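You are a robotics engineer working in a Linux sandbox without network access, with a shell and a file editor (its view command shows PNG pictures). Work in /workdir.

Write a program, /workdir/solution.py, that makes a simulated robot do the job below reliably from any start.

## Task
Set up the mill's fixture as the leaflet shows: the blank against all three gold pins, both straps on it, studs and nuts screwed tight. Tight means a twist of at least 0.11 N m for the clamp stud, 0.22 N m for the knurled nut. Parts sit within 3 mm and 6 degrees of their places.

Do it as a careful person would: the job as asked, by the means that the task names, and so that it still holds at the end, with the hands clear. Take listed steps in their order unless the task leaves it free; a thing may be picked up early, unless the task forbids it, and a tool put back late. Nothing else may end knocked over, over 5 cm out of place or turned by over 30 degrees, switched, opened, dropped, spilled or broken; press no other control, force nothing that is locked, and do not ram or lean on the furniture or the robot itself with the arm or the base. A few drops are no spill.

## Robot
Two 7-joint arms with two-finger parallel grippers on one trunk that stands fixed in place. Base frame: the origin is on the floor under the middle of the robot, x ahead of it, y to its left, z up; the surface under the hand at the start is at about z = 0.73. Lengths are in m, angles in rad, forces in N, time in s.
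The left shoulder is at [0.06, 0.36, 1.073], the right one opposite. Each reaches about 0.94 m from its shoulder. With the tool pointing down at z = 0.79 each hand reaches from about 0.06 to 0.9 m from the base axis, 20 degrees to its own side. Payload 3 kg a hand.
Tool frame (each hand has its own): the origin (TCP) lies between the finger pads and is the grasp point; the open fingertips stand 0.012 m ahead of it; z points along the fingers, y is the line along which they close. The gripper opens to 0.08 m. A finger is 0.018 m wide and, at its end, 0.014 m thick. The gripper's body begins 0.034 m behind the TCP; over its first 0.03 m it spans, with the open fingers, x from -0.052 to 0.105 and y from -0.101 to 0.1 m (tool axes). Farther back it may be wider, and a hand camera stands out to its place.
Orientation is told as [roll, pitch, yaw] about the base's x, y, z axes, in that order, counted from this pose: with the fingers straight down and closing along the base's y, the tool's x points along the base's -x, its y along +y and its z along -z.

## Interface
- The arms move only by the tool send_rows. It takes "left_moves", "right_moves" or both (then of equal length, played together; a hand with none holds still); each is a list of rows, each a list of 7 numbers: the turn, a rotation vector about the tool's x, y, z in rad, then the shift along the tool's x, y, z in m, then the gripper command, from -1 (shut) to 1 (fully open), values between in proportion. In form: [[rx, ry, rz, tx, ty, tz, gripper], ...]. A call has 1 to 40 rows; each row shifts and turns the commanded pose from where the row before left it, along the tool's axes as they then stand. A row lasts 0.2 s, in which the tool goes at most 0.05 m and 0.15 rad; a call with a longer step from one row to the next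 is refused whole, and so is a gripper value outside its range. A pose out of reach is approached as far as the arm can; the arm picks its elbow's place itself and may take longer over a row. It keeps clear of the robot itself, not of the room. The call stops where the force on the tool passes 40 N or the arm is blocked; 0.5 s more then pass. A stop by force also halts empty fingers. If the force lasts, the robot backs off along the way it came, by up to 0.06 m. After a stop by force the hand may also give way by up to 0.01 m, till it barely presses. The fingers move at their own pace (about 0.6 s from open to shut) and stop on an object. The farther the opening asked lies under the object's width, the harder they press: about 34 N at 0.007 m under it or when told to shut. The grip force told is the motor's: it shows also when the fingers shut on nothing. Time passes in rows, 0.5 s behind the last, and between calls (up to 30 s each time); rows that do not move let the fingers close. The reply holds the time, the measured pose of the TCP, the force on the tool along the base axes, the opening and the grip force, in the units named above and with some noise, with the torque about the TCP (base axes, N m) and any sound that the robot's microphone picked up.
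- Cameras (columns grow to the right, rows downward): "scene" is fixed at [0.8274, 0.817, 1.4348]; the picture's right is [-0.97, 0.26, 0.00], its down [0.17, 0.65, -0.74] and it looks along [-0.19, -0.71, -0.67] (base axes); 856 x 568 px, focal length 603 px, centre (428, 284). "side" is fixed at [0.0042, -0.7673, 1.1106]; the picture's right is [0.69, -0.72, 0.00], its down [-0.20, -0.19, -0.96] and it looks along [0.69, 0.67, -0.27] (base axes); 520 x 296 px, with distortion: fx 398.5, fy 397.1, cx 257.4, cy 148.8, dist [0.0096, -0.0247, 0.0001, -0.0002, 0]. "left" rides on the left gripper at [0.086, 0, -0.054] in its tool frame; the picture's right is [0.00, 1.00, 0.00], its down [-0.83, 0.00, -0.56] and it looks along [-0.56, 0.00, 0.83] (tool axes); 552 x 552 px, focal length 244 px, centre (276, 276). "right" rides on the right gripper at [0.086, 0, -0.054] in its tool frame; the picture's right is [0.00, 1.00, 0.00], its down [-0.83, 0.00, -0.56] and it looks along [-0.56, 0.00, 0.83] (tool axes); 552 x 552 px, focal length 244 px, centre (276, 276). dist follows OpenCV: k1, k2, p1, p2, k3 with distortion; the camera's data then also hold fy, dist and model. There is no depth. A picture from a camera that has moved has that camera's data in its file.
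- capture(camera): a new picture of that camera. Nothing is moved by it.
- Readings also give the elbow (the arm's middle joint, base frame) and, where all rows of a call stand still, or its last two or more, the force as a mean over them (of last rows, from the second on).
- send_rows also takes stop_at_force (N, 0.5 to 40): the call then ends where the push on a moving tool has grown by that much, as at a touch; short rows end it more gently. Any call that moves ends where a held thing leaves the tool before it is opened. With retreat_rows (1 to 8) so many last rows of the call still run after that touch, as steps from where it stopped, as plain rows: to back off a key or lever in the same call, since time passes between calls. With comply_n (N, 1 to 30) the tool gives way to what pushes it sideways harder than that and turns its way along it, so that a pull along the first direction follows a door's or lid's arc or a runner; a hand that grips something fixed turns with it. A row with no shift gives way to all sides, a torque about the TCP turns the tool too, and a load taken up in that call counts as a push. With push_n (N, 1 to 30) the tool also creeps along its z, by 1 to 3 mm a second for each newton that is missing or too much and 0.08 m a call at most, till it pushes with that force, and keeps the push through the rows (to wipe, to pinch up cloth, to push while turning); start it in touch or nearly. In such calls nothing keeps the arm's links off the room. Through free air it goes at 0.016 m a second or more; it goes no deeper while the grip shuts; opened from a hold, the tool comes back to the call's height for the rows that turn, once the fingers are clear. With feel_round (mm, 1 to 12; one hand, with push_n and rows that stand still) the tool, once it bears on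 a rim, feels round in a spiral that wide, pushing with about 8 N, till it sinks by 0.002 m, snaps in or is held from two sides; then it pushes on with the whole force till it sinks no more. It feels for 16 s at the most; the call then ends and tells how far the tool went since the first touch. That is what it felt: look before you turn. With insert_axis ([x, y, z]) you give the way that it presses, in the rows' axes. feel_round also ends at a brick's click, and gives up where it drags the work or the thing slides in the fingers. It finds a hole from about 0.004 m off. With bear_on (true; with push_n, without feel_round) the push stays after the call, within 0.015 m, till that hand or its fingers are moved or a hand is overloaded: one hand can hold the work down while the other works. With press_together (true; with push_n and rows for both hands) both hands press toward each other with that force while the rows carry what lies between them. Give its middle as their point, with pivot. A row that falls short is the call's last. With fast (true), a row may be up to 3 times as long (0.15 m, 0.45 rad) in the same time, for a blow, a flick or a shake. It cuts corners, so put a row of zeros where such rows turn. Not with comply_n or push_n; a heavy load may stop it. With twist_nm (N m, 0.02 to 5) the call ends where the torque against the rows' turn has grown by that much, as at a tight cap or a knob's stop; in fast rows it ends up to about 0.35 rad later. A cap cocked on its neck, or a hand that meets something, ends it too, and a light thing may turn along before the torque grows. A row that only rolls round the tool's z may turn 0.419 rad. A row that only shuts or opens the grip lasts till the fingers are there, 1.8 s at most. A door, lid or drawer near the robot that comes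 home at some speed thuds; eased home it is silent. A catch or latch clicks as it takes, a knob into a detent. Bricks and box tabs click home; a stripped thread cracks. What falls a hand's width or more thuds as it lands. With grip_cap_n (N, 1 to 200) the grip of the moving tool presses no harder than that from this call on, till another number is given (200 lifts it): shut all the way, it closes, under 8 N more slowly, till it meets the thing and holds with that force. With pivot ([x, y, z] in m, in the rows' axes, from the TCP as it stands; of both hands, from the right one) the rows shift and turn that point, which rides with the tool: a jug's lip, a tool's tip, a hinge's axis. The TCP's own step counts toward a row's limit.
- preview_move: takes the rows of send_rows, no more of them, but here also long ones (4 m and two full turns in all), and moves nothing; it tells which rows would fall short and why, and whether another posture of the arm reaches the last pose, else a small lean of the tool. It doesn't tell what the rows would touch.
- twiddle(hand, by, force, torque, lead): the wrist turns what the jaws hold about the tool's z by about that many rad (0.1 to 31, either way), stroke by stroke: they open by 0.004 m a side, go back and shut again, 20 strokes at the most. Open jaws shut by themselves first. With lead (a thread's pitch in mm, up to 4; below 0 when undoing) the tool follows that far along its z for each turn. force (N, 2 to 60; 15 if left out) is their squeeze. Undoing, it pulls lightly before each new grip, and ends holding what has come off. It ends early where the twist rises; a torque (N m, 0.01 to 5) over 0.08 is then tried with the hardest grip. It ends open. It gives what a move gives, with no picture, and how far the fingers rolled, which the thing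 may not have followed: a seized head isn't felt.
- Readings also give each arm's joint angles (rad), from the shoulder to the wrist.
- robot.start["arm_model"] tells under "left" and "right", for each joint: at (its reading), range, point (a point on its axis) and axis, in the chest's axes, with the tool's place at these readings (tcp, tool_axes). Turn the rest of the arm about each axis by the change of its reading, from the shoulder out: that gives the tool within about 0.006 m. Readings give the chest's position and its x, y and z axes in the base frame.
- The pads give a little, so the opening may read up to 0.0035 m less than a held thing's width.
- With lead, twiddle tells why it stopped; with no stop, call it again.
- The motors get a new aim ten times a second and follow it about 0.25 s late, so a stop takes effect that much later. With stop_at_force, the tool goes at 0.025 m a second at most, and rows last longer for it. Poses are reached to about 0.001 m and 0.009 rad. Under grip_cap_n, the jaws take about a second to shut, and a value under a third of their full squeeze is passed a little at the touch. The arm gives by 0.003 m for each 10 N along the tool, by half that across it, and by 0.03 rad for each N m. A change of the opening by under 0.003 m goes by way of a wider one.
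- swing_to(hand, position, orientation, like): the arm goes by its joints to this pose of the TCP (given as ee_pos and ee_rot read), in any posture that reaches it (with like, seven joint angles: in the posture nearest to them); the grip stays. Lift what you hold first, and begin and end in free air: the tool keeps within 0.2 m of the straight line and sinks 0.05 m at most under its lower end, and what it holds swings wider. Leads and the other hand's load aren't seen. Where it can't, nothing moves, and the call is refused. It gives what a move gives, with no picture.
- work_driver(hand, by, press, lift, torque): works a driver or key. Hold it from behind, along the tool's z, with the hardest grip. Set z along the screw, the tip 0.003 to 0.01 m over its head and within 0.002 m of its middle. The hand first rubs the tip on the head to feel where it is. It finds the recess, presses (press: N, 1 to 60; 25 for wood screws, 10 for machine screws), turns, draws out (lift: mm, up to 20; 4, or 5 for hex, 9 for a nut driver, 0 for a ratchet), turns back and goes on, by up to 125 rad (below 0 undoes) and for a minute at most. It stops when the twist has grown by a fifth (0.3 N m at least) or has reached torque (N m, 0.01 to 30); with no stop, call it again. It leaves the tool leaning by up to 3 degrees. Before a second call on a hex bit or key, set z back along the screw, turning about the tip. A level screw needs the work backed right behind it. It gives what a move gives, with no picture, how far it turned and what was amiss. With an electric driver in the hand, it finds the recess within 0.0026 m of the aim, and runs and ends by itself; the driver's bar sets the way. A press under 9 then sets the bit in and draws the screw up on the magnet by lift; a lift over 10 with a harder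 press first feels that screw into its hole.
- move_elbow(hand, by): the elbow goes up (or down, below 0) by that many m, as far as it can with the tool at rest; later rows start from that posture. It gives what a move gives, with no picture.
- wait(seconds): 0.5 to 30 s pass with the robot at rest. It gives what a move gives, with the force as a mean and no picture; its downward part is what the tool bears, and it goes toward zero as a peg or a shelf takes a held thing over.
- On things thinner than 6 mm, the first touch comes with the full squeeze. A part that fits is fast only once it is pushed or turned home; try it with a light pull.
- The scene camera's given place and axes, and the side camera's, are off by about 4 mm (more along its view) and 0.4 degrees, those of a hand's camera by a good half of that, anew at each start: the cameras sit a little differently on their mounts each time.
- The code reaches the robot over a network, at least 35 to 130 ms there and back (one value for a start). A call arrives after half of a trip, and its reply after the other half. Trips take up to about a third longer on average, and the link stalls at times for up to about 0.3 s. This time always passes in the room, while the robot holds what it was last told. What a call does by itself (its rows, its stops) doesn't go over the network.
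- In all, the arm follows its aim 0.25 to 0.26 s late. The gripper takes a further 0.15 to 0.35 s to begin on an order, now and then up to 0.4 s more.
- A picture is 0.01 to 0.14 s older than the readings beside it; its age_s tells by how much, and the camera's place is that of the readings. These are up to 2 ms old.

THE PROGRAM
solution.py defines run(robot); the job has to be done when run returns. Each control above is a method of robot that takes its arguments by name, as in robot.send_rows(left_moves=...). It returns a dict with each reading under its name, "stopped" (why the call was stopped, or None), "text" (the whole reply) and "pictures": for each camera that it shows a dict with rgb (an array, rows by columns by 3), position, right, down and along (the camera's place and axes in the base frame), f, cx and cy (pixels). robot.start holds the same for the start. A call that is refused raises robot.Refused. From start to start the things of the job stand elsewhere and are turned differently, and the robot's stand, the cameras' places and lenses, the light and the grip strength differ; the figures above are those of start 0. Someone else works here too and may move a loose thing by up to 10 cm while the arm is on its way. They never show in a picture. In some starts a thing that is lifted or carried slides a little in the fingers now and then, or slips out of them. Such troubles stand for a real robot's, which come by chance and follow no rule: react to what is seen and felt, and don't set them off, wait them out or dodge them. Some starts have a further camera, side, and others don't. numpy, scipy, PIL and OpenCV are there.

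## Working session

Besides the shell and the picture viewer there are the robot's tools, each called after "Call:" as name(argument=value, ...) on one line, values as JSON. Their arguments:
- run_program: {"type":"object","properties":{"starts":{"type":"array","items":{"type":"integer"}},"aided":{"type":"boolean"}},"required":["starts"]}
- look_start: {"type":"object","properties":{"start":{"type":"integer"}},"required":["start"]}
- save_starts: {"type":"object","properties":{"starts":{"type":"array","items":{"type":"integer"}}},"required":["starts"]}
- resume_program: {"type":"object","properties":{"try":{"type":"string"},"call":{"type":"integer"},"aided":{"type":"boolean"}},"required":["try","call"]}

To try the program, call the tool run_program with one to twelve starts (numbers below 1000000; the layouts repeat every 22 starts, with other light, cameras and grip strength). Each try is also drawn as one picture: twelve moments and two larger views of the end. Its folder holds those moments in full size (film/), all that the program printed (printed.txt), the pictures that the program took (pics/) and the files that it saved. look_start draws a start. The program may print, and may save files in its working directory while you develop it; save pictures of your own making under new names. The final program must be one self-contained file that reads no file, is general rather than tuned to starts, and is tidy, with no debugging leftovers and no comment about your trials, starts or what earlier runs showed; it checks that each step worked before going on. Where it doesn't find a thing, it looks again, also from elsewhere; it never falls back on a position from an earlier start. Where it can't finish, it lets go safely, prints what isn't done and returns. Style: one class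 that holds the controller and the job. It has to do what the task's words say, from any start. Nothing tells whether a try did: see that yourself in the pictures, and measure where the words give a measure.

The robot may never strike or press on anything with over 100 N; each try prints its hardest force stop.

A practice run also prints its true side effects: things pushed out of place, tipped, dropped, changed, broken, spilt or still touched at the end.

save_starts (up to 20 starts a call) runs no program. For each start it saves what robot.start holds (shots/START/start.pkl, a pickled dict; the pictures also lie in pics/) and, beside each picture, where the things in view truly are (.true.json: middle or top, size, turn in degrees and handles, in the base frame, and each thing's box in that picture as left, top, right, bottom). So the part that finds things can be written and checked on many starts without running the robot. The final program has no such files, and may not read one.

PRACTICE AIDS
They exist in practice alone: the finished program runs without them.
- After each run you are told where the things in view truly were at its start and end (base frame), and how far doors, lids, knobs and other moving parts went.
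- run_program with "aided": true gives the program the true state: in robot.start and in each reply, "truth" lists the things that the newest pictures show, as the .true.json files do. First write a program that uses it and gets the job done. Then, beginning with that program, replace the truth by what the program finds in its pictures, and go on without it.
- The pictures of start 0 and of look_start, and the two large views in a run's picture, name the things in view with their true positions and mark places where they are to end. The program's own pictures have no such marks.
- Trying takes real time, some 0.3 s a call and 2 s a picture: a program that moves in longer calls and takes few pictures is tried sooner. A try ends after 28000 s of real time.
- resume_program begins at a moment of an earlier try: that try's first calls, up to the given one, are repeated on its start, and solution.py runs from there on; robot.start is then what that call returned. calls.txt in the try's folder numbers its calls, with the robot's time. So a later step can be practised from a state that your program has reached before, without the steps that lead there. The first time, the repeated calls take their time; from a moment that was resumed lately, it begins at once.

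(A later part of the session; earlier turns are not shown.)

```bash
cd /workdir; cat src/g_act.py
```

```text
    # Finding a part again

    def survey(self, point, distance):
        """Pictures of a point from three sides."""
        reach = {hand: np.linalg.norm(point - self.shoulder[hand]) - 0.1 * (hand == self.active) for hand in HANDS}
        hand, views = min(reach, key=reach.get), []
        for yaw in (1.3, 0, -1.3):
            self.travel(hand, self.viewpoint(hand, point, 0, yaw, distance), 80)
            views.append(self.look(hand))
            keep_view("survey", views[-1])  #D
        return views

    def inspect(self, part, point, radius, distance):
        """Looks for a part round a point, and for those of its neighbours that are no longer where they were."""
        views = self.survey(point, distance)
        strays = [(other, other.pose) for other in self.loose() if other is not part and other.pose is not None
                  and np.linalg.norm(middle_of(other) - point) < 0.1
                  and self.match(views, other.shape, other.pose) < LIKELY]
        for other, _ in strays:
            other.pose, other.inspected = None, False
        self.hide_parts(views, [other for other in self.parts if other is not part])
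        for other, pose in strays:
            other.pose = pose
        self.search([part], views, self.area_round(point, radius), thorough=True)
        log("inspect", part.name, point * 1000, radius, "->", part.score, *describe(part), "strays", [o.name for o, _ in strays])  #D
        for other, pose in strays:
            self.search([other], views, self.area_round(point, 0.14), thorough=True)
            log("stray", other.name, other.score, *describe(other))  #D
            if other.score < CLEAR:
                other.pose = pose

    def area_round(self, point, radius):
        corners = np.round(self.cells(point + [[-radius], [radius]], AREA)[:, ::-1]).clip(0, GRID)
        return (corners * CELL + [AREA[0], AREA[2]]).T.ravel()

    def find(self, part, point):
        """Finds a part and its exact pose: near a point, else round about, else anywhere on the table."""
        for attempt in range(4):
            if point is not None:
                self.inspect(part, point, 0.05, 0.17)
                if part.score > CLEAR - 0.03 * attempt and np.abs(middle_of(part) - point)[:2].max() < 0.04:
                    part.inspected = True
                    return
            if attempt == 0 and point is not None:
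                self.inspect(part, point, 0.16, 0.28)
            elif attempt < 3:
                self.search_table(part, SWEEPS[attempt])
            point = None if part.pose is None else middle_of(part)
        raise RuntimeError(f"a {part.name} cannot be found")

    def search_table(self, part, yaw):
        hands = sorted(HANDS, key=lambda hand: hand != self.active)
        views = [view for hand in hands for view in self.sweep(hand, yaw)]
        self.hide_parts(views, [other for other in self.parts if other is not part])
        self.search([part], views, thorough=True)

    # Taking and leaving

    def grab(self, move, force=200):
        """Comes down over a part that is seen to be there and shuts the fingers; tells whether they hold it."""
        hand, part, grasp, opening = move.hand, move.part, move.grasp, move.opening
        if not self.travel(hand, shifted(move.source @ grasp.pose, move.entry + HOVER * UP), opening):
            return False
        view = self.look(hand)
        turns = part.shape.folds or abs(move.source[2, 2]) < 0.9
        seen = self.fit([view], part.shape, move.source, (0.004, 0.004, 1e-5, 1e-4, 1e-4, 0.1 if turns else 1e-4),
                        (7, 4, 2, 1.5))
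        score, agrees = self.match([view], part.shape, seen), apart(part.shape, seen, move.source) < 4 * MM
        keep_view("hover_" + part.name, view, name_=part.name, prior=move.source, pose=seen)  #D
        log("hover", part.name, "score", score, "moved", (seen - move.source)[:3, 3] * 1000, apart(part.shape, seen, move.source) * 1000)  #D
        if score < 0.15 or not (part.inspected or agrees and score > LIKELY):
            return False
        part.pose = seen if agrees else move.source
        tool = part.pose @ grasp.pose
        entry, via = shifted(tool, move.entry), None
        self.straight(hand, shifted(entry, (HOVER - 0.012) * UP))
        if self.straight(hand, entry, stop_at_force=4):
            self.rise(hand, 0.7 * MM)
        log("down", (self.tool(hand) - entry)[:3, 3] * 1000, self.state[hand + "_ft_force"])  #D
        if self.tool(hand)[2, 3] - tool[2, 3] < 3.5 * MM:
            if move.entry.any():
                via = self.aim[hand]
                self.straight(hand, shifted(via, -move.entry), stop_at_force=4)
            self.grip(hand, 0, grip_cap_n=force)
            log("gripped", self.width(hand), grasp.width, self.state[hand + "_ft_force"], self.state[hand + "_finger_force"])  #D
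            if self.holds(hand) and (grasp.rough or self.grips_as_planned(move)):
                part.held = np.linalg.solve(self.tool(hand), part.pose)
                part.held[1, 3] -= carry(part.held, part.shape.middle)[1]
                part.origin = part.pose if part.origin is None else part.origin
                return True
        self.let_go(hand, opening, via)
        return False

    def take(self, move):
        """Grips a part and lifts it; tells whether it is in the hand."""
        hand = move.hand
        if not self.grab(move):
            return False
        if move.shift.any():
            self.rise(hand, 2 * MM)
            self.straight(hand, shifted(self.aim[hand], move.shift), stop_at_force=15)
        if not self.rise(hand, 0.03, stop_at_force=15) and self.holds(hand):
            log("lifted", self.width(hand), self.state[hand + "_ft_force"])  #D
            self.carrying = move
            return True
        self.let_go(hand, move.opening)
        return False

    def holds(self, hand):
        return 3 < self.width(hand) and self.opening[hand] == 0

    def grips_as_planned(self, move):
        return -3.5 < self.width(move.hand) - move.grasp.width < 1.5

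    def let_go(self, hand, opening, via=None):
        self.grip(hand, opening, grip_cap_n=200)
        self.carrying = None
        if via is not None:
            self.straight(hand, via, stop_at_force=15)
        self.rise(hand, HOVER, stop_at_force=15)

    def check_hold(self, move):
        """Measures how the part sits between the fingers; tells whether that is still as it was gripped."""
        part, view, tool = move.part, self.look(move.hand), self.tool(move.hand)
        pose = self.track([view], part.shape, tool @ part.held, tool[:3, [2, 0, 1]], sink=0.2 * MM, trust=0.2)
        held = np.linalg.solve(tool, pose)
        slide = np.linalg.norm(carry(held, part.shape.middle) - carry(part.held, part.shape.middle))
        twist = np.linalg.norm(rotvec(held[:3, :3] @ part.held[:3, :3].T))
        keep_view("held_" + part.name, view, name_=part.name, prior=tool @ part.held, pose=pose, tool=tool)  #D
        log("held", part.name, "edges", self.edge_match([view], part.shape, tool @ part.held)[0], self.edge_match([view], part.shape, pose)[0], "shift", (carry(held, part.shape.middle) - carry(part.held, part.shape.middle)) * 1000, "turn", np.degrees(twist), "w", self.width(move.hand), "SLID" * int(slide > 2.5 * MM or twist > 0.07))  #D
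        part.held = held
        return slide < 2.5 * MM and twist < 0.07 and self.grips_as_planned(move)

    def leave(self, move):
        """Brings the held part to its goal and lets go of it there; tells whether it got there."""
        hand, part, goal = move.hand, move.part, move.goal
        target = self.as_seen(hand, shifted(move.target, goal.shift))
        thread = goal.final and SCREWS.get(part.name)
        if thread:
            target = self.wound_back(hand, target @ np.linalg.inv(part.held), target) @ part.held
        allowed = goal.depth + 4 * MM if thread else goal.drop + 3 * MM if goal.depth else np.inf

        def tool_at(height):
            return shifted(target, height * UP) @ np.linalg.inv(part.held)

        def short():
            return (self.tool(hand) @ part.held - target)[2, 3]

        for attempt in range(3):
            if not self.travel(hand, tool_at(goal.depth + 0.025 if goal.depth else 0.04), load=part):
                return False
            if not self.holds(hand) or not self.check_hold(move) and goal.final:
                return False
            for height in (goal.depth + 0.013, goal.depth + 0.006, goal.drop or -6 * MM):
                if self.straight(hand, tool_at(height), stop_at_force=goal.push):
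                    break
            if not goal.depth and self.meets_something(move, target):
                return False
            log("touch", short() * 1000, (self.tool(hand) - tool_at(0))[:2, 3] * 1000, self.state[hand + "_ft_force"])  #D
            if self.holds(hand) and (short() > allowed or thread and attempt):
                self.send(hand, [self.aim[hand]] * 2, push_n=max(goal.push, 8), feel_round=3,
                          insert_axis=(-self.aim[hand][2, :3]).tolist())
                log("felt", short() * 1000, (self.tool(hand) - tool_at(0))[:2, 3] * 1000, self.state[hand + "_ft_force"])  #D
                if part.name == "strap" and short() < allowed:
                    self.straight(hand, tool_at(2 * MM), 2 * MM, stop_at_force=15)
                    self.straight(hand, tool_at(-MM), stop_at_force=10)
                    log("squared", short() * 1000, (self.tool(hand) - tool_at(0))[:2, 3] * 1000, self.state[hand + "_ft_force"])  #D
            if not self.holds(hand):
                return False
            if short() < allowed and (not thread or self.start_thread(hand, target)):
                break
            self.rise(hand, goal.depth + 0.02 - short(), stop_at_force=15)
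        else:
            return False
        if goal.drop and short() < goal.drop - 2 * MM:
            self.rise(hand, goal.drop - 2 * MM - short())
        self.seat(move, target)
        return True

    def meets_something(self, move, target):
        """Whether the hand and its part have stopped well short of the ground; the spot is then noted as taken."""
        part, tool = move.part, self.tool(move.hand)
        points = np.vstack([carry(part.held, part.shape.points), hand_points(move.grasp.width)])
        short = carry(tool, points)[:, 2].min() - carry(target, part.shape.points)[:, 2].min()
        if short < move.goal.drop + 6 * MM:
            return False
        log("OCCUPIED", short * 1000)  #D
        paint(self.clutter, self.cells(target[:3, 3] + circle(50, 0), AREA), self.table + MM)
        self.rise(move.hand, 0.02)
        return True

    def seat(self, move, target):
        """Screws down or beds the held part if it needs that, and lets go of it."""
        hand, part, opening = move.hand, move.part, move.grasp.width + 2 * move.goal.gap
        if move.goal.final and part.name in SCREWS:
            self.carrying, opening = None, SCREWS[part.name].width + 2 * TAKING_GAP
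            self.screw_home(move, target)
            self.tighten(hand, part.name, target)
        elif move.goal.final and part.name == "blank":
            self.bed_blank(hand)
        part.pose = move.target
        self.let_go(hand, opening)

    def set_down(self, move):
        """Leaves the held part in the open, or else where it came from."""
        part, maps, side = move.part, self.height_maps(move.part), HANDS.index(move.hand)
        choices = [(5, move.source, station([move.source], shift=move.shift))]
        for place in self.stopovers(part, [(rest, None) for rest in part.shape.rests[:2]], maps):
            risks, turns = self.rate(place, [move.grasp], maps)
            choices.append((risks[side, 0], place.poses[turns[side, 0]], place))
        _, target, goal = min(choices, key=lambda choice: choice[0])
        log("SET DOWN", part.name, target[:3, 3] * 1000)  #D
        return self.leave(Record(**vars(move) | dict(goal=goal, target=target)))

    def drag_clear(self, part):
        """Pinches a part that cannot be taken where it lies, and drags it into the open."""
        pinches = pinches_of(part)
        move = self.plan_drag(part, pinches, under=False) or self.plan_drag(part, pinches, under=True)
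        log("DRAG", part.name, move and (move.hand, move.risk, move.grasp.width, move.shift * 1000, move.entry.any()))  #D
        if not move:
            raise RuntimeError(f"no grip takes a {part.name} to its place")
        if self.grab(move, force=12):
            end = shifted(self.aim[move.hand], move.shift + MM * UP)
            stopped = self.straight(move.hand, end, 0.005, stop_at_force=10)
            part.pose = self.tool(move.hand) @ part.held
            self.let_go(move.hand, move.opening, end if stopped and move.entry.any() else None)
        else:
            part.misses.append(move.source @ move.grasp.pose)
        self.find(part, middle_of(part))

    # Screwing and bedding

    def wound_back(self, hand, tool, axis):
        """A tool pose turned back about an upright axis, as far as the wrist goes."""
        angle = ROLL_SPAN + SIDE[hand] * (MID_ROLL - self.posture(hand, tool[None]).roll[0])
        return swung(tool, axis[:3, 3], angle * UP)

    def start_thread(self, hand, axis):
        """Turns a stud or nut under a light push; tells whether it then stands a light pull."""
        poses = [swung(self.aim[hand], axis[:3, 3], -angle * UP) for angle in np.linspace(0, 2 * ROLL_SPAN, 39)[1:]]
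        self.send(hand, poses, push_n=6, twist_nm=0.15)
        brief(self, hand, "started")  #D
        if not self.holds(hand):
            return False
        stopped = self.straight(hand, shifted(self.aim[hand], 8 * MM * UP), 2 * MM, stop_at_force=8)
        brief(self, hand, "pulled")  #D
        return (stopped or self.state[f"{hand}_ft_force"][2] < -5) and self.holds(hand)

    def wind_back(self, hand, axis, height, opening):
        """Opens the fingers, rolls the wrist back for a whole stroke and centres the hand on an axis."""
        start = self.wound_back(hand, frame(axis[:3, 3] + height * UP, DOWN_POSE), axis)
        start = start @ frame(axes=turn(z=ROLL_SPAN - STROKE / 2))
        turned = (rotvec(start[:3, :3].T @ self.aim[hand][:3, :3])[2] + 0.1) % (2 * np.pi) - 0.1
        self.grip(hand, opening)
        self.straight(hand, start @ frame(axes=turn(z=turned)))
        self.send(hand, [self.aim[hand] @ frame(axes=turn(z=-angle)) for angle in np.linspace(0, turned, 16)[1:]])

    def screw_home(self, move, axis):
        """Runs a started stud or nut down with a grip that slips at the seat."""
        hand, thread = move.hand, SCREWS[move.part.name]
        height = (self.tool(hand) @ move.part.held - axis)[2, 3]
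        while height > -LEAD:
            self.wind_back(hand, axis, max(height, 0) + move.grasp.pose[2, 3], move.opening)
            self.grip(hand, 0, grip_cap_n=thread.clutch)
            stroke = [self.aim[hand] @ frame(UP * LEAD * angle / (2 * np.pi), turn(z=angle))
                      for angle in np.linspace(0, STROKE, 15)[1:]]
            stopped = self.send(hand, stroke, twist_nm=0.09)
            brief(self, hand, "stroke %.1f" % (height * 1000))  #D
            height -= LEAD * STROKE / (2 * np.pi)
            if stopped and height < LEAD:
                break

    def tighten(self, hand, name, axis):
        """Tightens a stud or nut by its knurl."""
        thread = SCREWS[name]
        self.wind_back(hand, axis, (self.aim[hand] - axis)[2, 3], thread.width + 2 * TAKING_GAP)
        if self.rise(hand, thread.knurl - (self.aim[hand] - axis)[2, 3], stop_at_force=4):
            self.rise(hand, MM)
        for torque in thread.torques:
            self.grip(hand, 0, grip_cap_n=200)
            brief(self, hand, "knurl")  #D
            if abs(self.width(hand) - thread.width) > 4:
                break
            self.note(hand, self.robot.twiddle(hand=hand, by=6, force=30, torque=torque, lead=LEAD / MM))
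            if "torque" in (self.state["stopped"] or ""):
                return
        self.let_go(hand, thread.width + 2 * TAKING_GAP)
        raise RuntimeError(f"a {name} does not come tight")

    def bed_blank(self, hand):
        """Slides the held blank till the pins stop it, then eases off so that they stand upright against it."""
        axes, stops = self.plate[hand][:3, :3], np.zeros(3)
        for index, way in enumerate(axes.T[:2]):
            self.straight(hand, shifted(self.aim[hand], 10 * MM * way), 0.8 * MM, stop_at_force=5)
            stops[index] = self.tool(hand)[:3, 3] @ way - PIN_PLAY[index]
            brief(self, hand, "slid")  #D
            self.straight(hand, shifted(self.aim[hand], -1.8 * MM * way))
        for _ in range(10):
            tool = self.tool(hand)
            error = axes @ ((stops - tool[:3, 3] @ axes) * [1, 1, 0])
            askew = np.arctan(axes[:, 1] @ tool[:3, 1] / (axes[:, 0] @ tool[:3, 1]))
            log("creep", error * 1000, askew * 1000)  #D
            if np.linalg.norm(error) < 0.2 * MM and abs(askew) < 0.003:
                break
            step = error * min(1, 0.4 * MM / (np.linalg.norm(error) + 1e-9))
            self.send(hand, [shifted(swung(self.aim[hand], tool[:3, 3], -np.clip(askew, -0.004, 0.004) * UP), step)])

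    # Checking

    def as_seen(self, hand, pose):
        """A pose near the fixture, as one hand measures it."""
        return self.plate[hand] @ np.linalg.solve(self.fixture, pose)

    def locate(self, part, views):
        """The pose of a part that is seen in or just over its place, else None."""
        hand, shape = views[0].hand, part.shape
        place = self.as_seen(hand, min(part.goal.poses, key=lambda pose: apart(shape, pose, part.pose)))
        if part.name in SHIFTABLE:
            fits = [self.track(views, shape, place)]
        else:
            fits = [self.fit(views, shape, shifted(place, height * UP), (0.0007, 0.0007, 0.003, 1e-4, 1e-4, 1e-4))
                    for height in (0, 0.5 * part.goal.depth, part.goal.depth)]
        scores = [self.edge_match(views, shape, pose)[0] - 0.05 * (pose is not fits[0]) for pose in fits]
        seen = fits[np.argmax(scores)]
        keep_view("placed_" + part.name, views[-1], name_=part.name, prior=place, pose=seen)  #D
        log("placed", part.name, len(views), "edges", np.array(scores), "off", (seen - place)[:3, 3] * 1000, np.degrees(rotvec(seen[:3, :3] @ place[:3, :3].T)[2]))  #D
        return self.fixture @ np.linalg.solve(self.plate[hand], seen) if max(scores) > 0.33 else None

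    def sits_right(self, part, pose):
        if part.name == "blank":
            pins = carry(np.linalg.solve(pose, self.fixture), np.c_[PINS, np.zeros(3)] * MM) / MM
            gaps = (np.abs(pins[:, :2]) - (60, 25)).max(1) - 8
            log("gaps", gaps)  #D
            return gaps.max() < 0.4 and np.linalg.norm((pose - self.fixture)[:2, 3]) < 2.8 * MM
        place = min(part.goal.poses, key=lambda place: apart(part.shape, place, pose))
        twist = np.linalg.norm(rotvec(pose[:3, :3] @ place[:3, :3].T))
        return np.linalg.norm((pose - place)[:3, 3]) < 2.2 * MM and twist < 0.055

    def confirm(self, part, views=None):
        """Makes sure by sight that a part sits in its place; else sets it right, or notes it as loose."""
        seen, goal = views and self.locate(part, views), part.goal
        for _ in range(4):
            if seen is None or not self.sits_right(part, seen):
                seen = self.locate(part, self.survey(middle_of(part), 0.18))
            if seen is not None and self.sits_right(part, seen):
                return
            if seen is None or part.name in PEGS:
                self.find(part, middle_of(part))
                if self.sits_right(part, part.pose):
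                    return
            else:
                part.pose, part.inspected = seen, True
            distance = np.linalg.norm((part.pose - goal.poses[0])[:3, 3])
            if not (part.name in SHIFTABLE and distance < 0.012 or part.name in SCREWS and seen is not None):
                part.goal = None
                return
            self.reseat(part)
        raise RuntimeError(f"a {part.name} does not stay in its place")

    def reseat(self, part):
        """Without lifting it, shifts the blank or a strap back to its place, or screws a stud or nut on down."""
        move = self.plan(part, [part.goal])
        log("RESEAT", part.name, move and move.goal.final)  #D
        if move and move.goal.final and self.grab(move):
            target = self.as_seen(move.hand, move.target)
            if part.name in SHIFTABLE:
                tool = shifted(target, move.goal.shift / 2) @ np.linalg.inv(part.held)
                self.straight(move.hand, tool, 2 * MM, stop_at_force=12)
            self.seat(move, target)

    def review(self, names):
        """Checks that the parts of these sorts have kept their places, unless a dropped blank hides them."""
        if any(part.name == "blank" and part.origin is not None and middle_of(part)[2] > self.fixture[2, 3]
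               for part in self.loose()):
            return
        views = self.survey(self.fixture[:3, 3] + 0.045 * UP, 0.2)
        for part in self.parts:
            if part.name in names:
                self.confirm(part, views)
```

```bash
cd /workdir; cat src/c_cal.py src/d_see.py
```

```text
class FixtureJob:
    def __init__(self, robot):
        self.robot, self.state = robot, robot.start
        self.shoulder = {hand: np.add(robot.start["arm_model"][hand]["point"][0], robot.start["chest position"])
                         for hand in HANDS}
        self.aim = {hand: self.tool(hand) for hand in HANDS}
        self.doubt = {hand: np.ones(2) for hand in HANDS}
        self.opening = dict.fromkeys(HANDS, 80)
        self.mount = {hand: np.eye(4) for hand in HANDS}
        self.plate, self.gains = {}, {}
        self.table, self.fixture, self.active, self.carrying = TABLE_GUESS, None, None, None
        self.bench, self.covered, self.clutter = None, None, np.zeros(GRID, np.float32)
        self.first_views = []
        self.parts = [Record(name=name, shape=shape, pose=None, origin=None, score=0, goal=None, inspected=False,
                             misses=[]) for name, shape in KINDS.items() for _ in range(shape.count)]

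    # Cameras

    def make_view(self, hand, picture, width):
        view = Record(hand=hand, rgb=np.ascontiguousarray(picture["rgb"]), f=picture["f"], width=width,
                      centre=np.array([picture["cx"], picture["cy"]]) - 0.5,
                      told=frame(picture["position"],
                                 np.c_[picture["right"], picture["down"], picture["along"]]))
        self.aim_view(view)
        self.mask_hand(view)
        return view

    def aim_view(self, view):
        pose = view.told @ self.mount[view.hand]
        view.place, view.axes = pose[:3, 3], pose[:3, :3]

    def set_mount(self, hand, mount, views):
        self.mount[hand] = mount
        for view in views:
            self.aim_view(view)

    def mask_hand(self, view):
        """Marks the pixels that show the gripper itself."""
        tool = view.told @ np.linalg.inv(CAMERA_MOUNT)
        view.cover = np.zeros(view.rgb.shape[:2], np.uint8)
        for bounds in hand_boxes(view.width / MM)[:8]:
            paint(view.cover, project(view, carry(tool, box(0, *bounds).points))[0], 255)
        view.cover = cv2.dilate(view.cover, np.ones((7, 7), np.uint8))

    @staticmethod
    def gold_rings(view, level):
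        """The pixels of the three gold rings, in the order of PINS, or None."""
        rgb = cv2.GaussianBlur(view.rgb, (0, 0), 0.6).astype(np.float32) + 10
        yellow = np.clip(128 + 100 * np.log(rgb[..., 1] / rgb[..., 2]), 0, 255).astype(np.uint8)
        stands_out = (yellow.astype(int) - cv2.medianBlur(yellow, 41) > 18) & (view.cover == 0)
        rings = []
        for contour in cv2.findContours(stands_out.astype(np.uint8), cv2.RETR_EXTERNAL,
                                        cv2.CHAIN_APPROX_NONE)[0]:
            if 20 < len(contour) < 200:
                rim = on_level(view, contour[:, 0].astype(float), level)
                middle = (rim.max(0) + rim.min(0)) / 2
                radii = np.linalg.norm(rim - middle, axis=1)
                if 7.5 * MM < radii.mean() < 11.5 * MM and radii.std() < 1.2 * MM:
                    rings.append(middle)
        model = np.array(PINS) @ [MM, MM * 1j]
        model -= model.mean()
        for trio in itertools.permutations(rings[:12], 3):
            seen = np.array(trio) @ [1, 1j, 0]
            seen -= seen.mean()
            likeness = np.vdot(model, seen) / np.vdot(model, model)
            if abs(abs(likeness) - 1) < 0.12 and np.abs(model * likeness - seen).max() < 2.5 * MM:
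                return np.array(trio), np.angle(likeness)
        return None

    def calibrate(self, hand, views):
        """Fits the camera's mount and the plate's pose to the plate's marks; tells the misfit."""
        self.set_mount(hand, np.eye(4), views)
        found = [(view, rings) for view in views if (rings := self.gold_rings(view, self.table + PLATE_HEIGHT))]
        if len(found) < 3:
            return np.inf
        pins = np.c_[PINS, np.zeros(3)] * MM
        axes = turn(z=found[-1][1][1])
        plate = frame(found[-1][1][0].mean(0) - axes @ pins.mean(0), axes)
        seen_rings = [(view, project(view, rings[0])[0]) for view, rings in found]
        stiffness = np.diag(np.repeat([0.1, 0.1, 0.005, 0.008], 3) ** -2.0)
        for reach in (0, 0, 0, 2.5, 2, 1.5, 1.5):
            rows = []
            for view, pixels in seen_rings if reach == 0 else [(view, None) for view in views]:
                if reach == 0:
                    points, normals = carry(plate, pins).repeat(2, 0), np.tile(np.eye(2), (3, 1))
                    gaps, weights = (pixels - project(view, points[::2])[0]).ravel(), np.full(6, 4.0)
                else:
                    points, normals, _, _ = outline(view, PLATE, plate, 2)
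                    at, depth = project(view, points)
                    gaps, weights = find_edges(view, points, normals, reach)
                    weights *= (sample(view.cover, at[None], outside=255)[0] == 0) * (depth < 0.3)
                slope = slopes(view, points, normals)
                rows.append(np.c_[slope, np.cross(points - plate[:3, 3], slope), -slope @ view.axes,
                                  -np.cross(points - view.place, slope) @ view.axes, gaps, weights])
            rows, mount = np.vstack(rows), self.mount[hand]
            pull = np.r_[np.zeros(6), -mount[:3, 3], -rotvec(mount[:3, :3])]
            step = robust_step(rows[:, :12], rows[:, 12], rows[:, 13], stiffness, pull, 0.5 if reach else 3)
            plate = frame(plate[:3, 3] + step[:3], turn(*step[3:6]) @ plate[:3, :3])
            self.set_mount(hand, mount @ frame(step[6:9], turn(*step[9:])), views)
        self.plate[hand] = frame(plate[:3, 3], turn(z=rotvec(plate[:3, :3])[2]))
        return np.median(np.abs(rows[rows[:, 13] > 0.5, 12]))

    def balance(self, hand, views):
        """Learns the camera's colour cast from the plate and its exposure from the wood."""
        spots = carry(self.plate[hand], np.mgrid[-65:66:10, -140:141:10, 0:1].reshape(3, -1).T * MM)
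        greys = []
        for view in views:
            pixels = project(view, spots)[0][None]
            greys.append(sample(view.rgb, pixels)[sample(view.cover, pixels, outside=255) == 0])
        greys = np.vstack(greys) + 1.0
        greys = greys[greys.max(1) < 245]
        cast = np.median(greys / greys[:, 1:2], axis=0)
        rgb = np.vstack([view.rgb[::6, ::6][view.cover[::6, ::6] == 0] for view in views]) / cast + 3
        yellow = np.log(rgb[:, 1] / rgb[:, 2])
        self.gains[hand] = 140 / np.median(rgb[(yellow > 0.3) & (yellow < 0.42), 1]) / cast

    def label(self, view):
        """Sorts the pixels by colour, and notes the height of what is known to hide the table."""
        rgb = cv2.GaussianBlur(view.rgb.astype(np.float32), (0, 0), 0.7)
        r, g, b = cv2.split(rgb * self.gains[view.hand].astype(np.float32) + 3)
        red, yellow = np.log(r / g), np.log(g / b)
        plain = (np.abs(red) < 0.14) & (yellow > -0.12) & (yellow < 0.22)
        glare = view.rgb[..., 1] > 235
        tests = {WOOD: (yellow > 0.27) & (yellow < 0.5) & (red < 0.32) & (g > 40),
                 GREY: (plain & (g > 58)) | glare,
                 BLACK: (plain & (g < 115)) | ((g < 50) & (red < 0.45) & (red > -0.1)),
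                 GOLD: ((yellow > 0.52) & (red < 0.55) & (g > 48)) | (glare & (yellow > 0.03)),
                 BLUE: red + yellow < -0.2,
                 RED: red - 0.3 * yellow > 0.45}
        view.labels = sum(test * np.uint8(colour) for colour, test in tests.items())
        view.field = edge_field(view.rgb)
        for body in FIXTURE:
            self.hide(view, self.plate[view.hand], (body.foot, body.top))

    def hide(self, view, pose, hulls):
        for hull in hulls:
            points = along_edges(carry(pose, hull))
            pixels, depth = project(view, points)
            if depth.max() > 0.02:
                layer = np.zeros_like(view.cover)
                paint(layer, pixels[depth > 0.02], int(max(points[:, 2].max() - self.table, 0) / MM))
                np.maximum(view.cover, layer, out=view.cover)

    def hide_parts(self, views, parts):
        for view, part in itertools.product(views, parts):
            if part.pose is not None:
                bodies = part.shape.pieces
                self.hide(view, part.pose, [body.points for body in bodies] if part.shape.faces
                          else (bodies[0].foot, bodies[0].top))

    def in_sight(self, view, points, pixels):
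        return sample(view.cover, pixels, outside=255) <= np.clip((points[..., 2] - self.table) / MM + 3, 3, 250)

    def best_views(self, views, pose, shape, count):
        """The nearest views that show the part."""
        spots = pose[:3, 3] + colour_spots(shape, pose[:3, :3])
        ranked = []
        for view in views:
            pixels, depth = project(view, spots[None])
            share = self.in_sight(view, spots[None], pixels).mean()
            if share > 0.4 and depth.min() > 0.04:
                ranked.append((np.linalg.norm(spots[0] - view.place) / share, len(ranked), view))
        return [view for _, _, view in sorted(ranked)[:count]]

    def edge_match(self, views, shape, pose, shifts=np.zeros((1, 3)), least=0.3):
        """How well the part's outline lies on edges in the pictures, for each shift of its pose."""
        total = seen = 0
        for view in views:
            points, normals, _, weights = outline(view, shape, pose, 3 if len(shifts) == 1 else 5)
            points = points + shifts[:, None]
            pixels = project(view, points)[0]
            weights = weights * self.in_sight(view, points, pixels) / weights.sum()
            doubled = np.c_[normals[:, 0] ** 2 - normals[:, 1] ** 2, 2 * normals.prod(1)] / 127
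            total = total + (np.einsum("ijk,jk->ij", sample(view.field, pixels), doubled) * weights).sum(1)
            seen = seen + weights.sum(1)
        return total / np.maximum(seen, least)

    def match(self, views, shape, pose, least=0.3):
        """How well a part in this pose explains the pictures, from 0 to about 0.8, if enough of it is in sight."""
        spots = (pose[:3, 3] + colour_spots(shape, pose[:3, :3]))[None]
        hits = seen = 0
        for view in views:
            pixels = project(view, spots)[0]
            shown = self.in_sight(view, spots, pixels)
            hits += (shown & (sample(view.labels, pixels) & shape.colour > 0)).sum()
            seen += shown.sum()
        return self.edge_match(views, shape, pose, least=least)[0] * min(1.25 * hits / seen, 1) if seen else 0.0

    def fit(self, views, shape, pose, spread, reaches=(5, 3, 2, 1.5), axes=UPRIGHT):
        """Moves a pose onto the edges; spread tells how far it may be off, along and about the axes."""
        basis = np.kron(np.eye(2), axes)
        stiffness, pull = basis @ np.diag(np.asarray(spread, float) ** -2) @ basis.T, np.zeros(6)
        for reach in reaches:
            middle, rows = carry(pose, shape.middle), []
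            for view in views:
                points, normals, colours, weights = outline(view, shape, pose)
                gaps, sure = find_edges(view, points, normals, reach, colours)
                weights = weights * sure * self.in_sight(view, points[None], project(view, points[None])[0])[0]
                slope = slopes(view, points, normals)
                rows.append(np.c_[slope, np.cross(points - middle, slope), gaps, weights * 8 / len(points)])
            rows = np.vstack(rows)
            step = robust_step(rows[:, :6], rows[:, 6], rows[:, 7], stiffness, pull, max(0.8, reach / 4))
            turned = turn(*step[3:]) @ pose[:3, :3]
            pose, pull = frame(middle + step[:3] - turned @ shape.middle, turned), pull - step
        return pose

    def track(self, views, shape, pose, axes=UPRIGHT, sink=1e-5, trust=0.04):
        """Fits a part that may have slid along two of the axes and turned about the third.

        A pose far from the given one counts only if it matches better by the trust put in that.
        """
        turns = shape.folds or abs(pose[:3, 2] @ axes[:, 2]) < 0.9
        steps = int(np.ptp(shape.points, axis=0).max() / (8 * MM)) + 2
        shifts, starts = np.mgrid[-13:14, -13:14, 0:1].reshape(3, -1).T * MM @ axes.T, []
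        for angle in np.linspace(-0.3, 0.3, 2 * steps + 1) if turns else [0]:
            turned = swung(pose, carry(pose, shape.middle), angle * axes[:, 2])
            scores = self.edge_match(views, shape, turned, shifts)
            starts.append((scores.max(), shifted(turned, shifts[scores.argmax()])))
        spread = (0.002, 0.002, sink, 1e-4, 1e-4, 0.05 if turns else 1e-4)
        near = self.fit(views, shape, pose, spread, (7, 4, 2, 1.5), axes)
        far = self.fit(views, shape, max(starts, key=lambda start: start[0])[1], spread, (3, 2, 1.5), axes)
        return far if self.edge_match(views, shape, far) > self.edge_match(views, shape, near) + trust else near

    def fit_resting(self, views, shape, pose, levels):
        """Fits a part that lies level or leans on something; tells the match and the pose."""
        free = self.fit(views, shape, pose, (0.01, 0.01, 0.006, 0.4, 0.4, 0.4), (5, 3, 2))
        slides = np.arange(-10, 11)[:, None] * MM * free[:3, np.ptp(shape.points, axis=0).argmax()]
        free = shifted(free, slides[self.edge_match(views, shape, free, slides).argmax()])
        free = self.fit(views, shape, free, (0.01, 0.01, 0.006, 0.4, 0.4, 0.4), (2, 1.5))
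        level = settled(shape, free)
        clear_lean = level is None
        level = self.fit(views, shape, pose if clear_lean else level, (0.01, 0.01, 0.003, 1e-4, 1e-4, 0.4),
                         (5, 3, 2) if clear_lean else (1.5,))
        fits = [(self.match(views, shape, level, 1.3), level)]
        if clear_lean:
            fits.append((self.match(views, shape, free, 1.3) - 0.02, free))
        score, pose = max(fits, key=lambda fit: fit[0])
        points = carry(pose, shape.points)
        foot = points[points[:, 2] < points[:, 2].min() + MM].mean(0)
        cell = self.cells(foot, AREA)[None, None]
        gaps = [z - points[:, 2].min() for z, cells in levels if sample(cells, cell)[0, 0]]
        gap = min(gaps, key=abs, default=np.inf)
        if abs(gap) > 4 * MM:
            return score - 0.15 if foot[2] > self.table else 0.0, pose
        return score, self.fit(views, shape, shifted(pose, gap * UP), (0.003, 0.003, 1e-5, 1e-4, 1e-4, 0.1), (2,))

    def level_image(self, view, image, z, area, outside=0):
        """A picture as it falls on the level z, over an area's cells (rows along x)."""
        corner = np.array([area[0], area[2], z]) - view.place
        lens = np.array([[view.f, 0, view.centre[0]], [0, view.f, view.centre[1]], [0, 0, 1]])
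        warp = lens @ view.axes.T @ np.c_[[0, CELL, 0], [CELL, 0, 0], corner]
        size = (round((area[3] - area[2]) / CELL), round((area[1] - area[0]) / CELL))
        return cv2.warpPerspective(image, warp, size, flags=cv2.INTER_NEAREST | cv2.WARP_INVERSE_MAP,
                                   borderValue=outside)

    def colour_shares(self, views, z, area):
        """For each colour and cell, the percentage of near views that see the colour at height z."""
        x, y = np.arange(area[0], area[1] - CELL / 2, CELL), np.arange(area[2], area[3] - CELL / 2, CELL)
        seen = np.zeros((len(x), len(y)), np.uint8)
        hits = {colour: seen.copy() for colour in (WOOD, GREY, BLACK, GOLD, BLUE, RED)}
        for view in views:
            dx, dy = (x - view.place[0]).astype(np.float32)[:, None], (y - view.place[1]).astype(np.float32)
            shown = self.level_image(view, view.cover, z, area, 255) <= min((z - self.table) / MM + 3, 250)
            shown &= dx ** 2 + dy ** 2 < (1.45 * (view.place[2] - z)) ** 2
            shown &= (dx * np.float32(view.axes[0, 2]) + dy * np.float32(view.axes[1, 2])
                      > (view.place[2] - z) * view.axes[2, 2])
            labels = self.level_image(view, view.labels, z, area) * shown
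            seen += shown
            for colour, count in hits.items():
                count += (labels & colour) > 0
        return {colour: cv2.divide(count, seen, scale=100) for colour, count in hits.items()}, seen

    def cells(self, points, area):
        """The (column, row) of points in an area's grid."""
        return (points[..., 1::-1] - [area[2], area[0]]) / CELL

    def footprints(self, margin):
        """The cells under the fixture and the known parts, widened by a margin."""
        cells = np.zeros(GRID, np.uint8)
        for pose, body in self.bodies():
            paint(cells, self.cells(carry(pose, body.points), AREA), 1)
        return cv2.dilate(cells, disc(margin / CELL))

    def bodies(self, without=None):
        return [(self.fixture, body) for body in FIXTURE if self.fixture is not None] + [
            (part.pose, body) for part in self.parts if part.pose is not None and part is not without
            for body in part.shape.pieces]

    def map_table(self, views):
        """Notes the table's extent, and the cells on it that no picture shows as bare wood."""
        shares, seen = self.colour_shares(views, self.table, AREA)
        wood = cv2.morphologyEx((shares[WOOD] > 40).astype(np.uint8), cv2.MORPH_OPEN, disc(3))
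        _, patches, sizes, _ = cv2.connectedComponentsWithStats(wood)
        self.bench = np.zeros(GRID, np.uint8)
        paint(self.bench, np.argwhere(patches == 1 + sizes[1:, 4].argmax())[:, ::-1], 1)
        self.covered = (shares[WOOD] < 15).astype(np.uint8)

    def map_clutter(self, views):
        """Bounds the height of each large unknown thing by where wood can be seen behind it."""
        unknown = cv2.morphologyEx(self.covered & self.bench, cv2.MORPH_CLOSE, disc(2))
        unknown = cv2.morphologyEx(unknown & (1 - self.footprints(0.012)), cv2.MORPH_OPEN, disc(2))
        _, things, sizes, _ = cv2.connectedComponentsWithStats(unknown)
        unknown &= sizes[things, 4] * CELL ** 2 > 0.0012
        self.clutter = np.zeros(GRID, np.float32)
        for z in self.table + np.arange(0.02, 0.27, 0.02):
            self.clutter[unknown > 0] = z
            unknown &= cv2.morphologyEx((self.colour_shares(views, z, AREA)[0][WOOD] == 0).astype(np.uint8),
                                        cv2.MORPH_CLOSE, disc(3))
        grey = self.colour_shares(views, self.table, AREA)[0][GREY]
        for thing in np.flatnonzero(sizes[1:, 4] * CELL ** 2 > 0.01) + 1:
            if grey[things == thing].mean() > 60:
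                self.map_leaflet(things == thing)

    def map_leaflet(self, cells):
        """The leaflet is a card that leans back by 30 degrees from its lower edge."""
        columns = np.flatnonzero(cells.any(0))
        edge = np.c_[cells.argmax(0)[columns], columns].astype(np.float32)
        inner = edge[len(edge) // 4:-len(edge) // 4]
        along, start = cv2.fitLine(inner, cv2.DIST_L1, 0, 0.01, 0.01).reshape(2, 2)
        back = along[::-1] * [1, -1] * np.sign(along[1])
        ends = (edge[np.abs((edge - start) @ back) < 4] - start) @ along
        if len(ends) > len(edge) / 2:
            grid = np.indices(GRID).transpose(1, 2, 0) - start
            card = (grid @ back > -1) & (grid @ along > ends.min() - 3) & (grid @ along < ends.max() + 3)
            self.clutter[cells] = 0
            self.clutter[card] = self.table + np.minimum(0.02 + 1.8 * CELL * (grid @ back)[card], 0.28)

    def supports(self, name, rest, thorough):
        """The heights at which a part may rest, each with the cells where that holds."""
        table = self.bench.copy()
        if "tray" in name:
            return [(self.table, table)]
        bulky = cv2.morphologyEx((self.covered | 1 - self.bench) & (1 - self.footprints(0.01)),
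                                 cv2.MORPH_OPEN, disc(0.05 / CELL))
        table &= 1 - bulky
        levels = [(self.table, table)]
        tops = [("base", self.fixture, FIXTURE[0]), ("plate", self.fixture, FIXTURE[2])]
        tops += [(part.name, part.pose, part.shape.pieces[0]) for part in self.parts
                 if part.name in ("wide tray", "narrow tray", "blank", "strap") and part.pose is not None]
        for what, pose, body in tops:
            face, cells = carry(pose, body.top), np.zeros(GRID, np.uint8)
            paint(cells, self.cells(face, AREA), 1)
            if what != "plate":
                table &= 1 - cv2.erode(cells, disc(1))
            usual = "tray" in what and name not in ("blank", "strap") and (
                rest is UPRIGHT or KINDS[name].colour != GREY)
            steps = [0] if thorough or usual else []
            holed = what == "wide tray" or what == "plate" and thorough
            if holed and rest is UPRIGHT and name in SPIGOTS:
                steps.append(-SPIGOTS[name])
            if what == "narrow tray" and name == "washer":
                steps.append(8)
            levels += [(face[0, 2] + step * MM, cells) for step in steps]
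        for part in self.parts if thorough else []:
            if part.name in ("nut", "washer", "block") and part.pose is not None:
                points, cells = carry(part.pose, part.shape.points), np.zeros(GRID, np.uint8)
                paint(cells, self.cells(points, AREA), 1)
                levels.append((points[:, 2].max(), cells))
        return levels

    def candidates(self, name, views, area, rest, shares, levels):
        """Rough poses of a part that lies in the given way, as (edge match, pose), best first."""
        shape, found, near = KINDS[name], [], {}
        (j0, i0), (j1, i1) = np.round(self.cells(np.reshape(area, (2, 2)).T, AREA)).astype(int)
        turned = shape.points @ rest.T
        if "tray" in name:
            yaws = [rotvec(self.fixture[:3, :3])[2]]
        elif not shape.folds and abs(rest[2, 2]) > 0.99:
            yaws = [0.0]
        else:
            span = np.pi if shape.folds == 2 and (abs(rest[2, 2]) > 0.5 or name == "blank") else 2 * np.pi
            yaws = np.arange(0, span, min(0.35, 0.011 / np.ptp(turned, axis=0)[:2].max()))
        for z, cells in (level for level in levels if level[1][i0:i1, j0:j1].any()):
            offset = -(rest @ shape.middle) * [1, 1, 0] + UP * (z - turned[:, 2].min())
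            spots = offset + colour_spots(shape, rest)
            maps = [shares(round(spot[2] / 0.004))[shape.colour] for spot in spots]
            nearby = cv2.dilate(maps[0], np.ones((2 * int(np.hypot(*spots[0, :2]) / CELL) + 3,) * 2, np.uint8))
            rows, columns = np.nonzero(cells[i0:i1, j0:j1] & (nearby[BORDER:-BORDER, BORDER:-BORDER] > 30))
            starts = (rows + BORDER) * nearby.shape[1] + columns + BORDER
            for yaw in yaws:
                axes = turn(z=yaw)
                steps = np.round(spots @ axes.T / CELL).astype(int) @ [nearby.shape[1], 1, 0]
                share = np.mean([image.take(starts + step) for image, step in zip(maps, steps)], axis=0)
                i, j, share = rows[share > 60], columns[share > 60], share[share > 60]
                places = axes @ offset + np.c_[area[0] + i * CELL, area[2] + j * CELL, 0 * i]
                tiles = i // 24 * 1000 + j // 24
                for tile in np.unique(tiles):
                    group = np.flatnonzero(tiles == tile)
                    pose = frame(places[group].mean(0), axes @ rest)
                    if not near.get(tile):
                        near[tile] = self.best_views(views, pose, shape, 3)
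                    if near[tile]:
                        scores = self.edge_match(near[tile], shape, pose, places[group] - pose[:3, 3])
                        scores *= np.minimum(share[group] / 80, 1)
                        for _ in range(2):
                            best = places[group[scores.argmax()]]
                            found.append((scores.max(), frame(best, axes @ rest)))
                            scores[np.linalg.norm(places[group] - best, axis=1) < 0.012] = 0
        return sorted((hit for hit in found if hit[0] > 0.15), key=lambda hit: -hit[0])

    @staticmethod
    def overlap(shape, pose, other_shape, other_pose):
        """Whether either part's middle lies inside the other."""
        def inside(point, shape, pose):
            local = (point - pose[:3, 3]) @ pose[:3, :3]
            return (np.abs(local - shape.middle) < np.maximum(np.ptp(shape.points, axis=0) / 2, 0.01)).all()
        return (inside(carry(pose, shape.middle), other_shape, other_pose)
                or inside(carry(other_pose, other_shape.middle), shape, pose))

    def novelty(self, part, pose):
        """For a part that has been moved: what speaks for a pose, or against it, in the first pictures."""
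        shape = part.shape
        if part.origin is None or any(other.shape is shape and other.origin is not None
                                      and self.overlap(shape, pose, shape, other.origin) for other in self.parts):
            return 0.0
        near = self.best_views(self.first_views, pose, shape, 4)
        return 0.12 - max(self.match(near, shape, pose), 0) if near else 0.0

    def taken(self, shape, pose):
        """Whether a part in this pose would share its room with the fixture or with a known part."""
        points = carry(np.linalg.solve(self.fixture, pose), shape.points)
        points = points[points[:, 2] > min(points[:, 2].min() + 13 * MM, points[:, 2].max() - MM)]
        return (any((np.abs(points - body.points.mean(0)) < np.ptp(body.points, axis=0) / 2 - 3 * MM).all(1).any()
                    for body in FIXTURE)
                or any(part.pose is not None and part.shape.faces and self.overlap(shape, pose, part.shape, part.pose)
                       for part in self.parts))

    def refine(self, part, views, candidates, levels, count):
        """Fits the best of the rough poses; gives (score, pose) for each."""
        shape, tried, hits = part.shape, [], []
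        for rough, pose in candidates:
            again = [other for other in tried if self.overlap(shape, pose, shape, other)]
            if len(again) >= 3 or self.taken(shape, pose) or rough + 2 * self.novelty(part, pose) < 0.15:
                continue
            tried.append(pose)
            near = self.best_views(views, pose, shape, 4)
            if near:
                score, pose = self.fit_resting(near, shape, pose, levels)
                hits.append((score + self.novelty(part, pose) - 0.02 * (pose[2, 2] < 0.999), pose))
            if len(tried) >= count:
                break
        return hits

    def search(self, missing, views, area=AREA, thorough=False):
        """Looks for the parts in the pictures and notes the pose of each one found."""
        @functools.cache
        def shares(step):
            return self.colour_shares(views, step * 0.004, area + BORDER * CELL * np.array([-1, 1, -1, 1]))[0]

        for name, shape in KINDS.items():
            wanted, hits = [part for part in missing if part.name == name], []
            if not wanted:
                continue
            hints = [(1, part.pose) for part in wanted if part.pose is not None]
            for part in wanted:
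                part.pose, part.score = None, 0
            leaning = [turn(y=angle) @ rest for rest in shape.rests[:2] for angle in (0.4, -0.4)] if thorough else []
            for index, rest in enumerate(shape.rests + leaning):
                levels = self.supports(name, rest, thorough)
                overhang = np.ptp(shape.points, axis=0).max() / 2 if index >= len(shape.rests) else 0
                around = [(z, cv2.dilate(cells, disc(overhang / CELL))) for z, cells in levels]
                candidates = hints * (index == 0) + self.candidates(name, views, area, rest, shares, around)
                hits += self.refine(wanted[0], views, candidates, levels, 3 * len(wanted) + 3 + 3 * thorough)
                chosen = []
                for score, pose in sorted(hits, key=lambda hit: -hit[0]):
                    if score > LIKELY and not self.taken(shape, pose) and not any(
                            self.overlap(shape, pose, shape, other) for _, other in chosen):
                        chosen.append((score, pose))
                weakest = chosen[len(wanted) - 1][0] if len(chosen) >= len(wanted) else 0
                if weakest > SURE + 0.15 * thorough and (not thorough or index + 1 >= len(shape.rests)):
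                    break
            log("search", name, [round(float(s), 2) for s, _ in chosen])  #D
            for part, (score, pose) in zip(wanted, chosen):
                part.pose, part.score = pose, score
                if not shape.faces:
                    self.hide_parts(views, [part])
```

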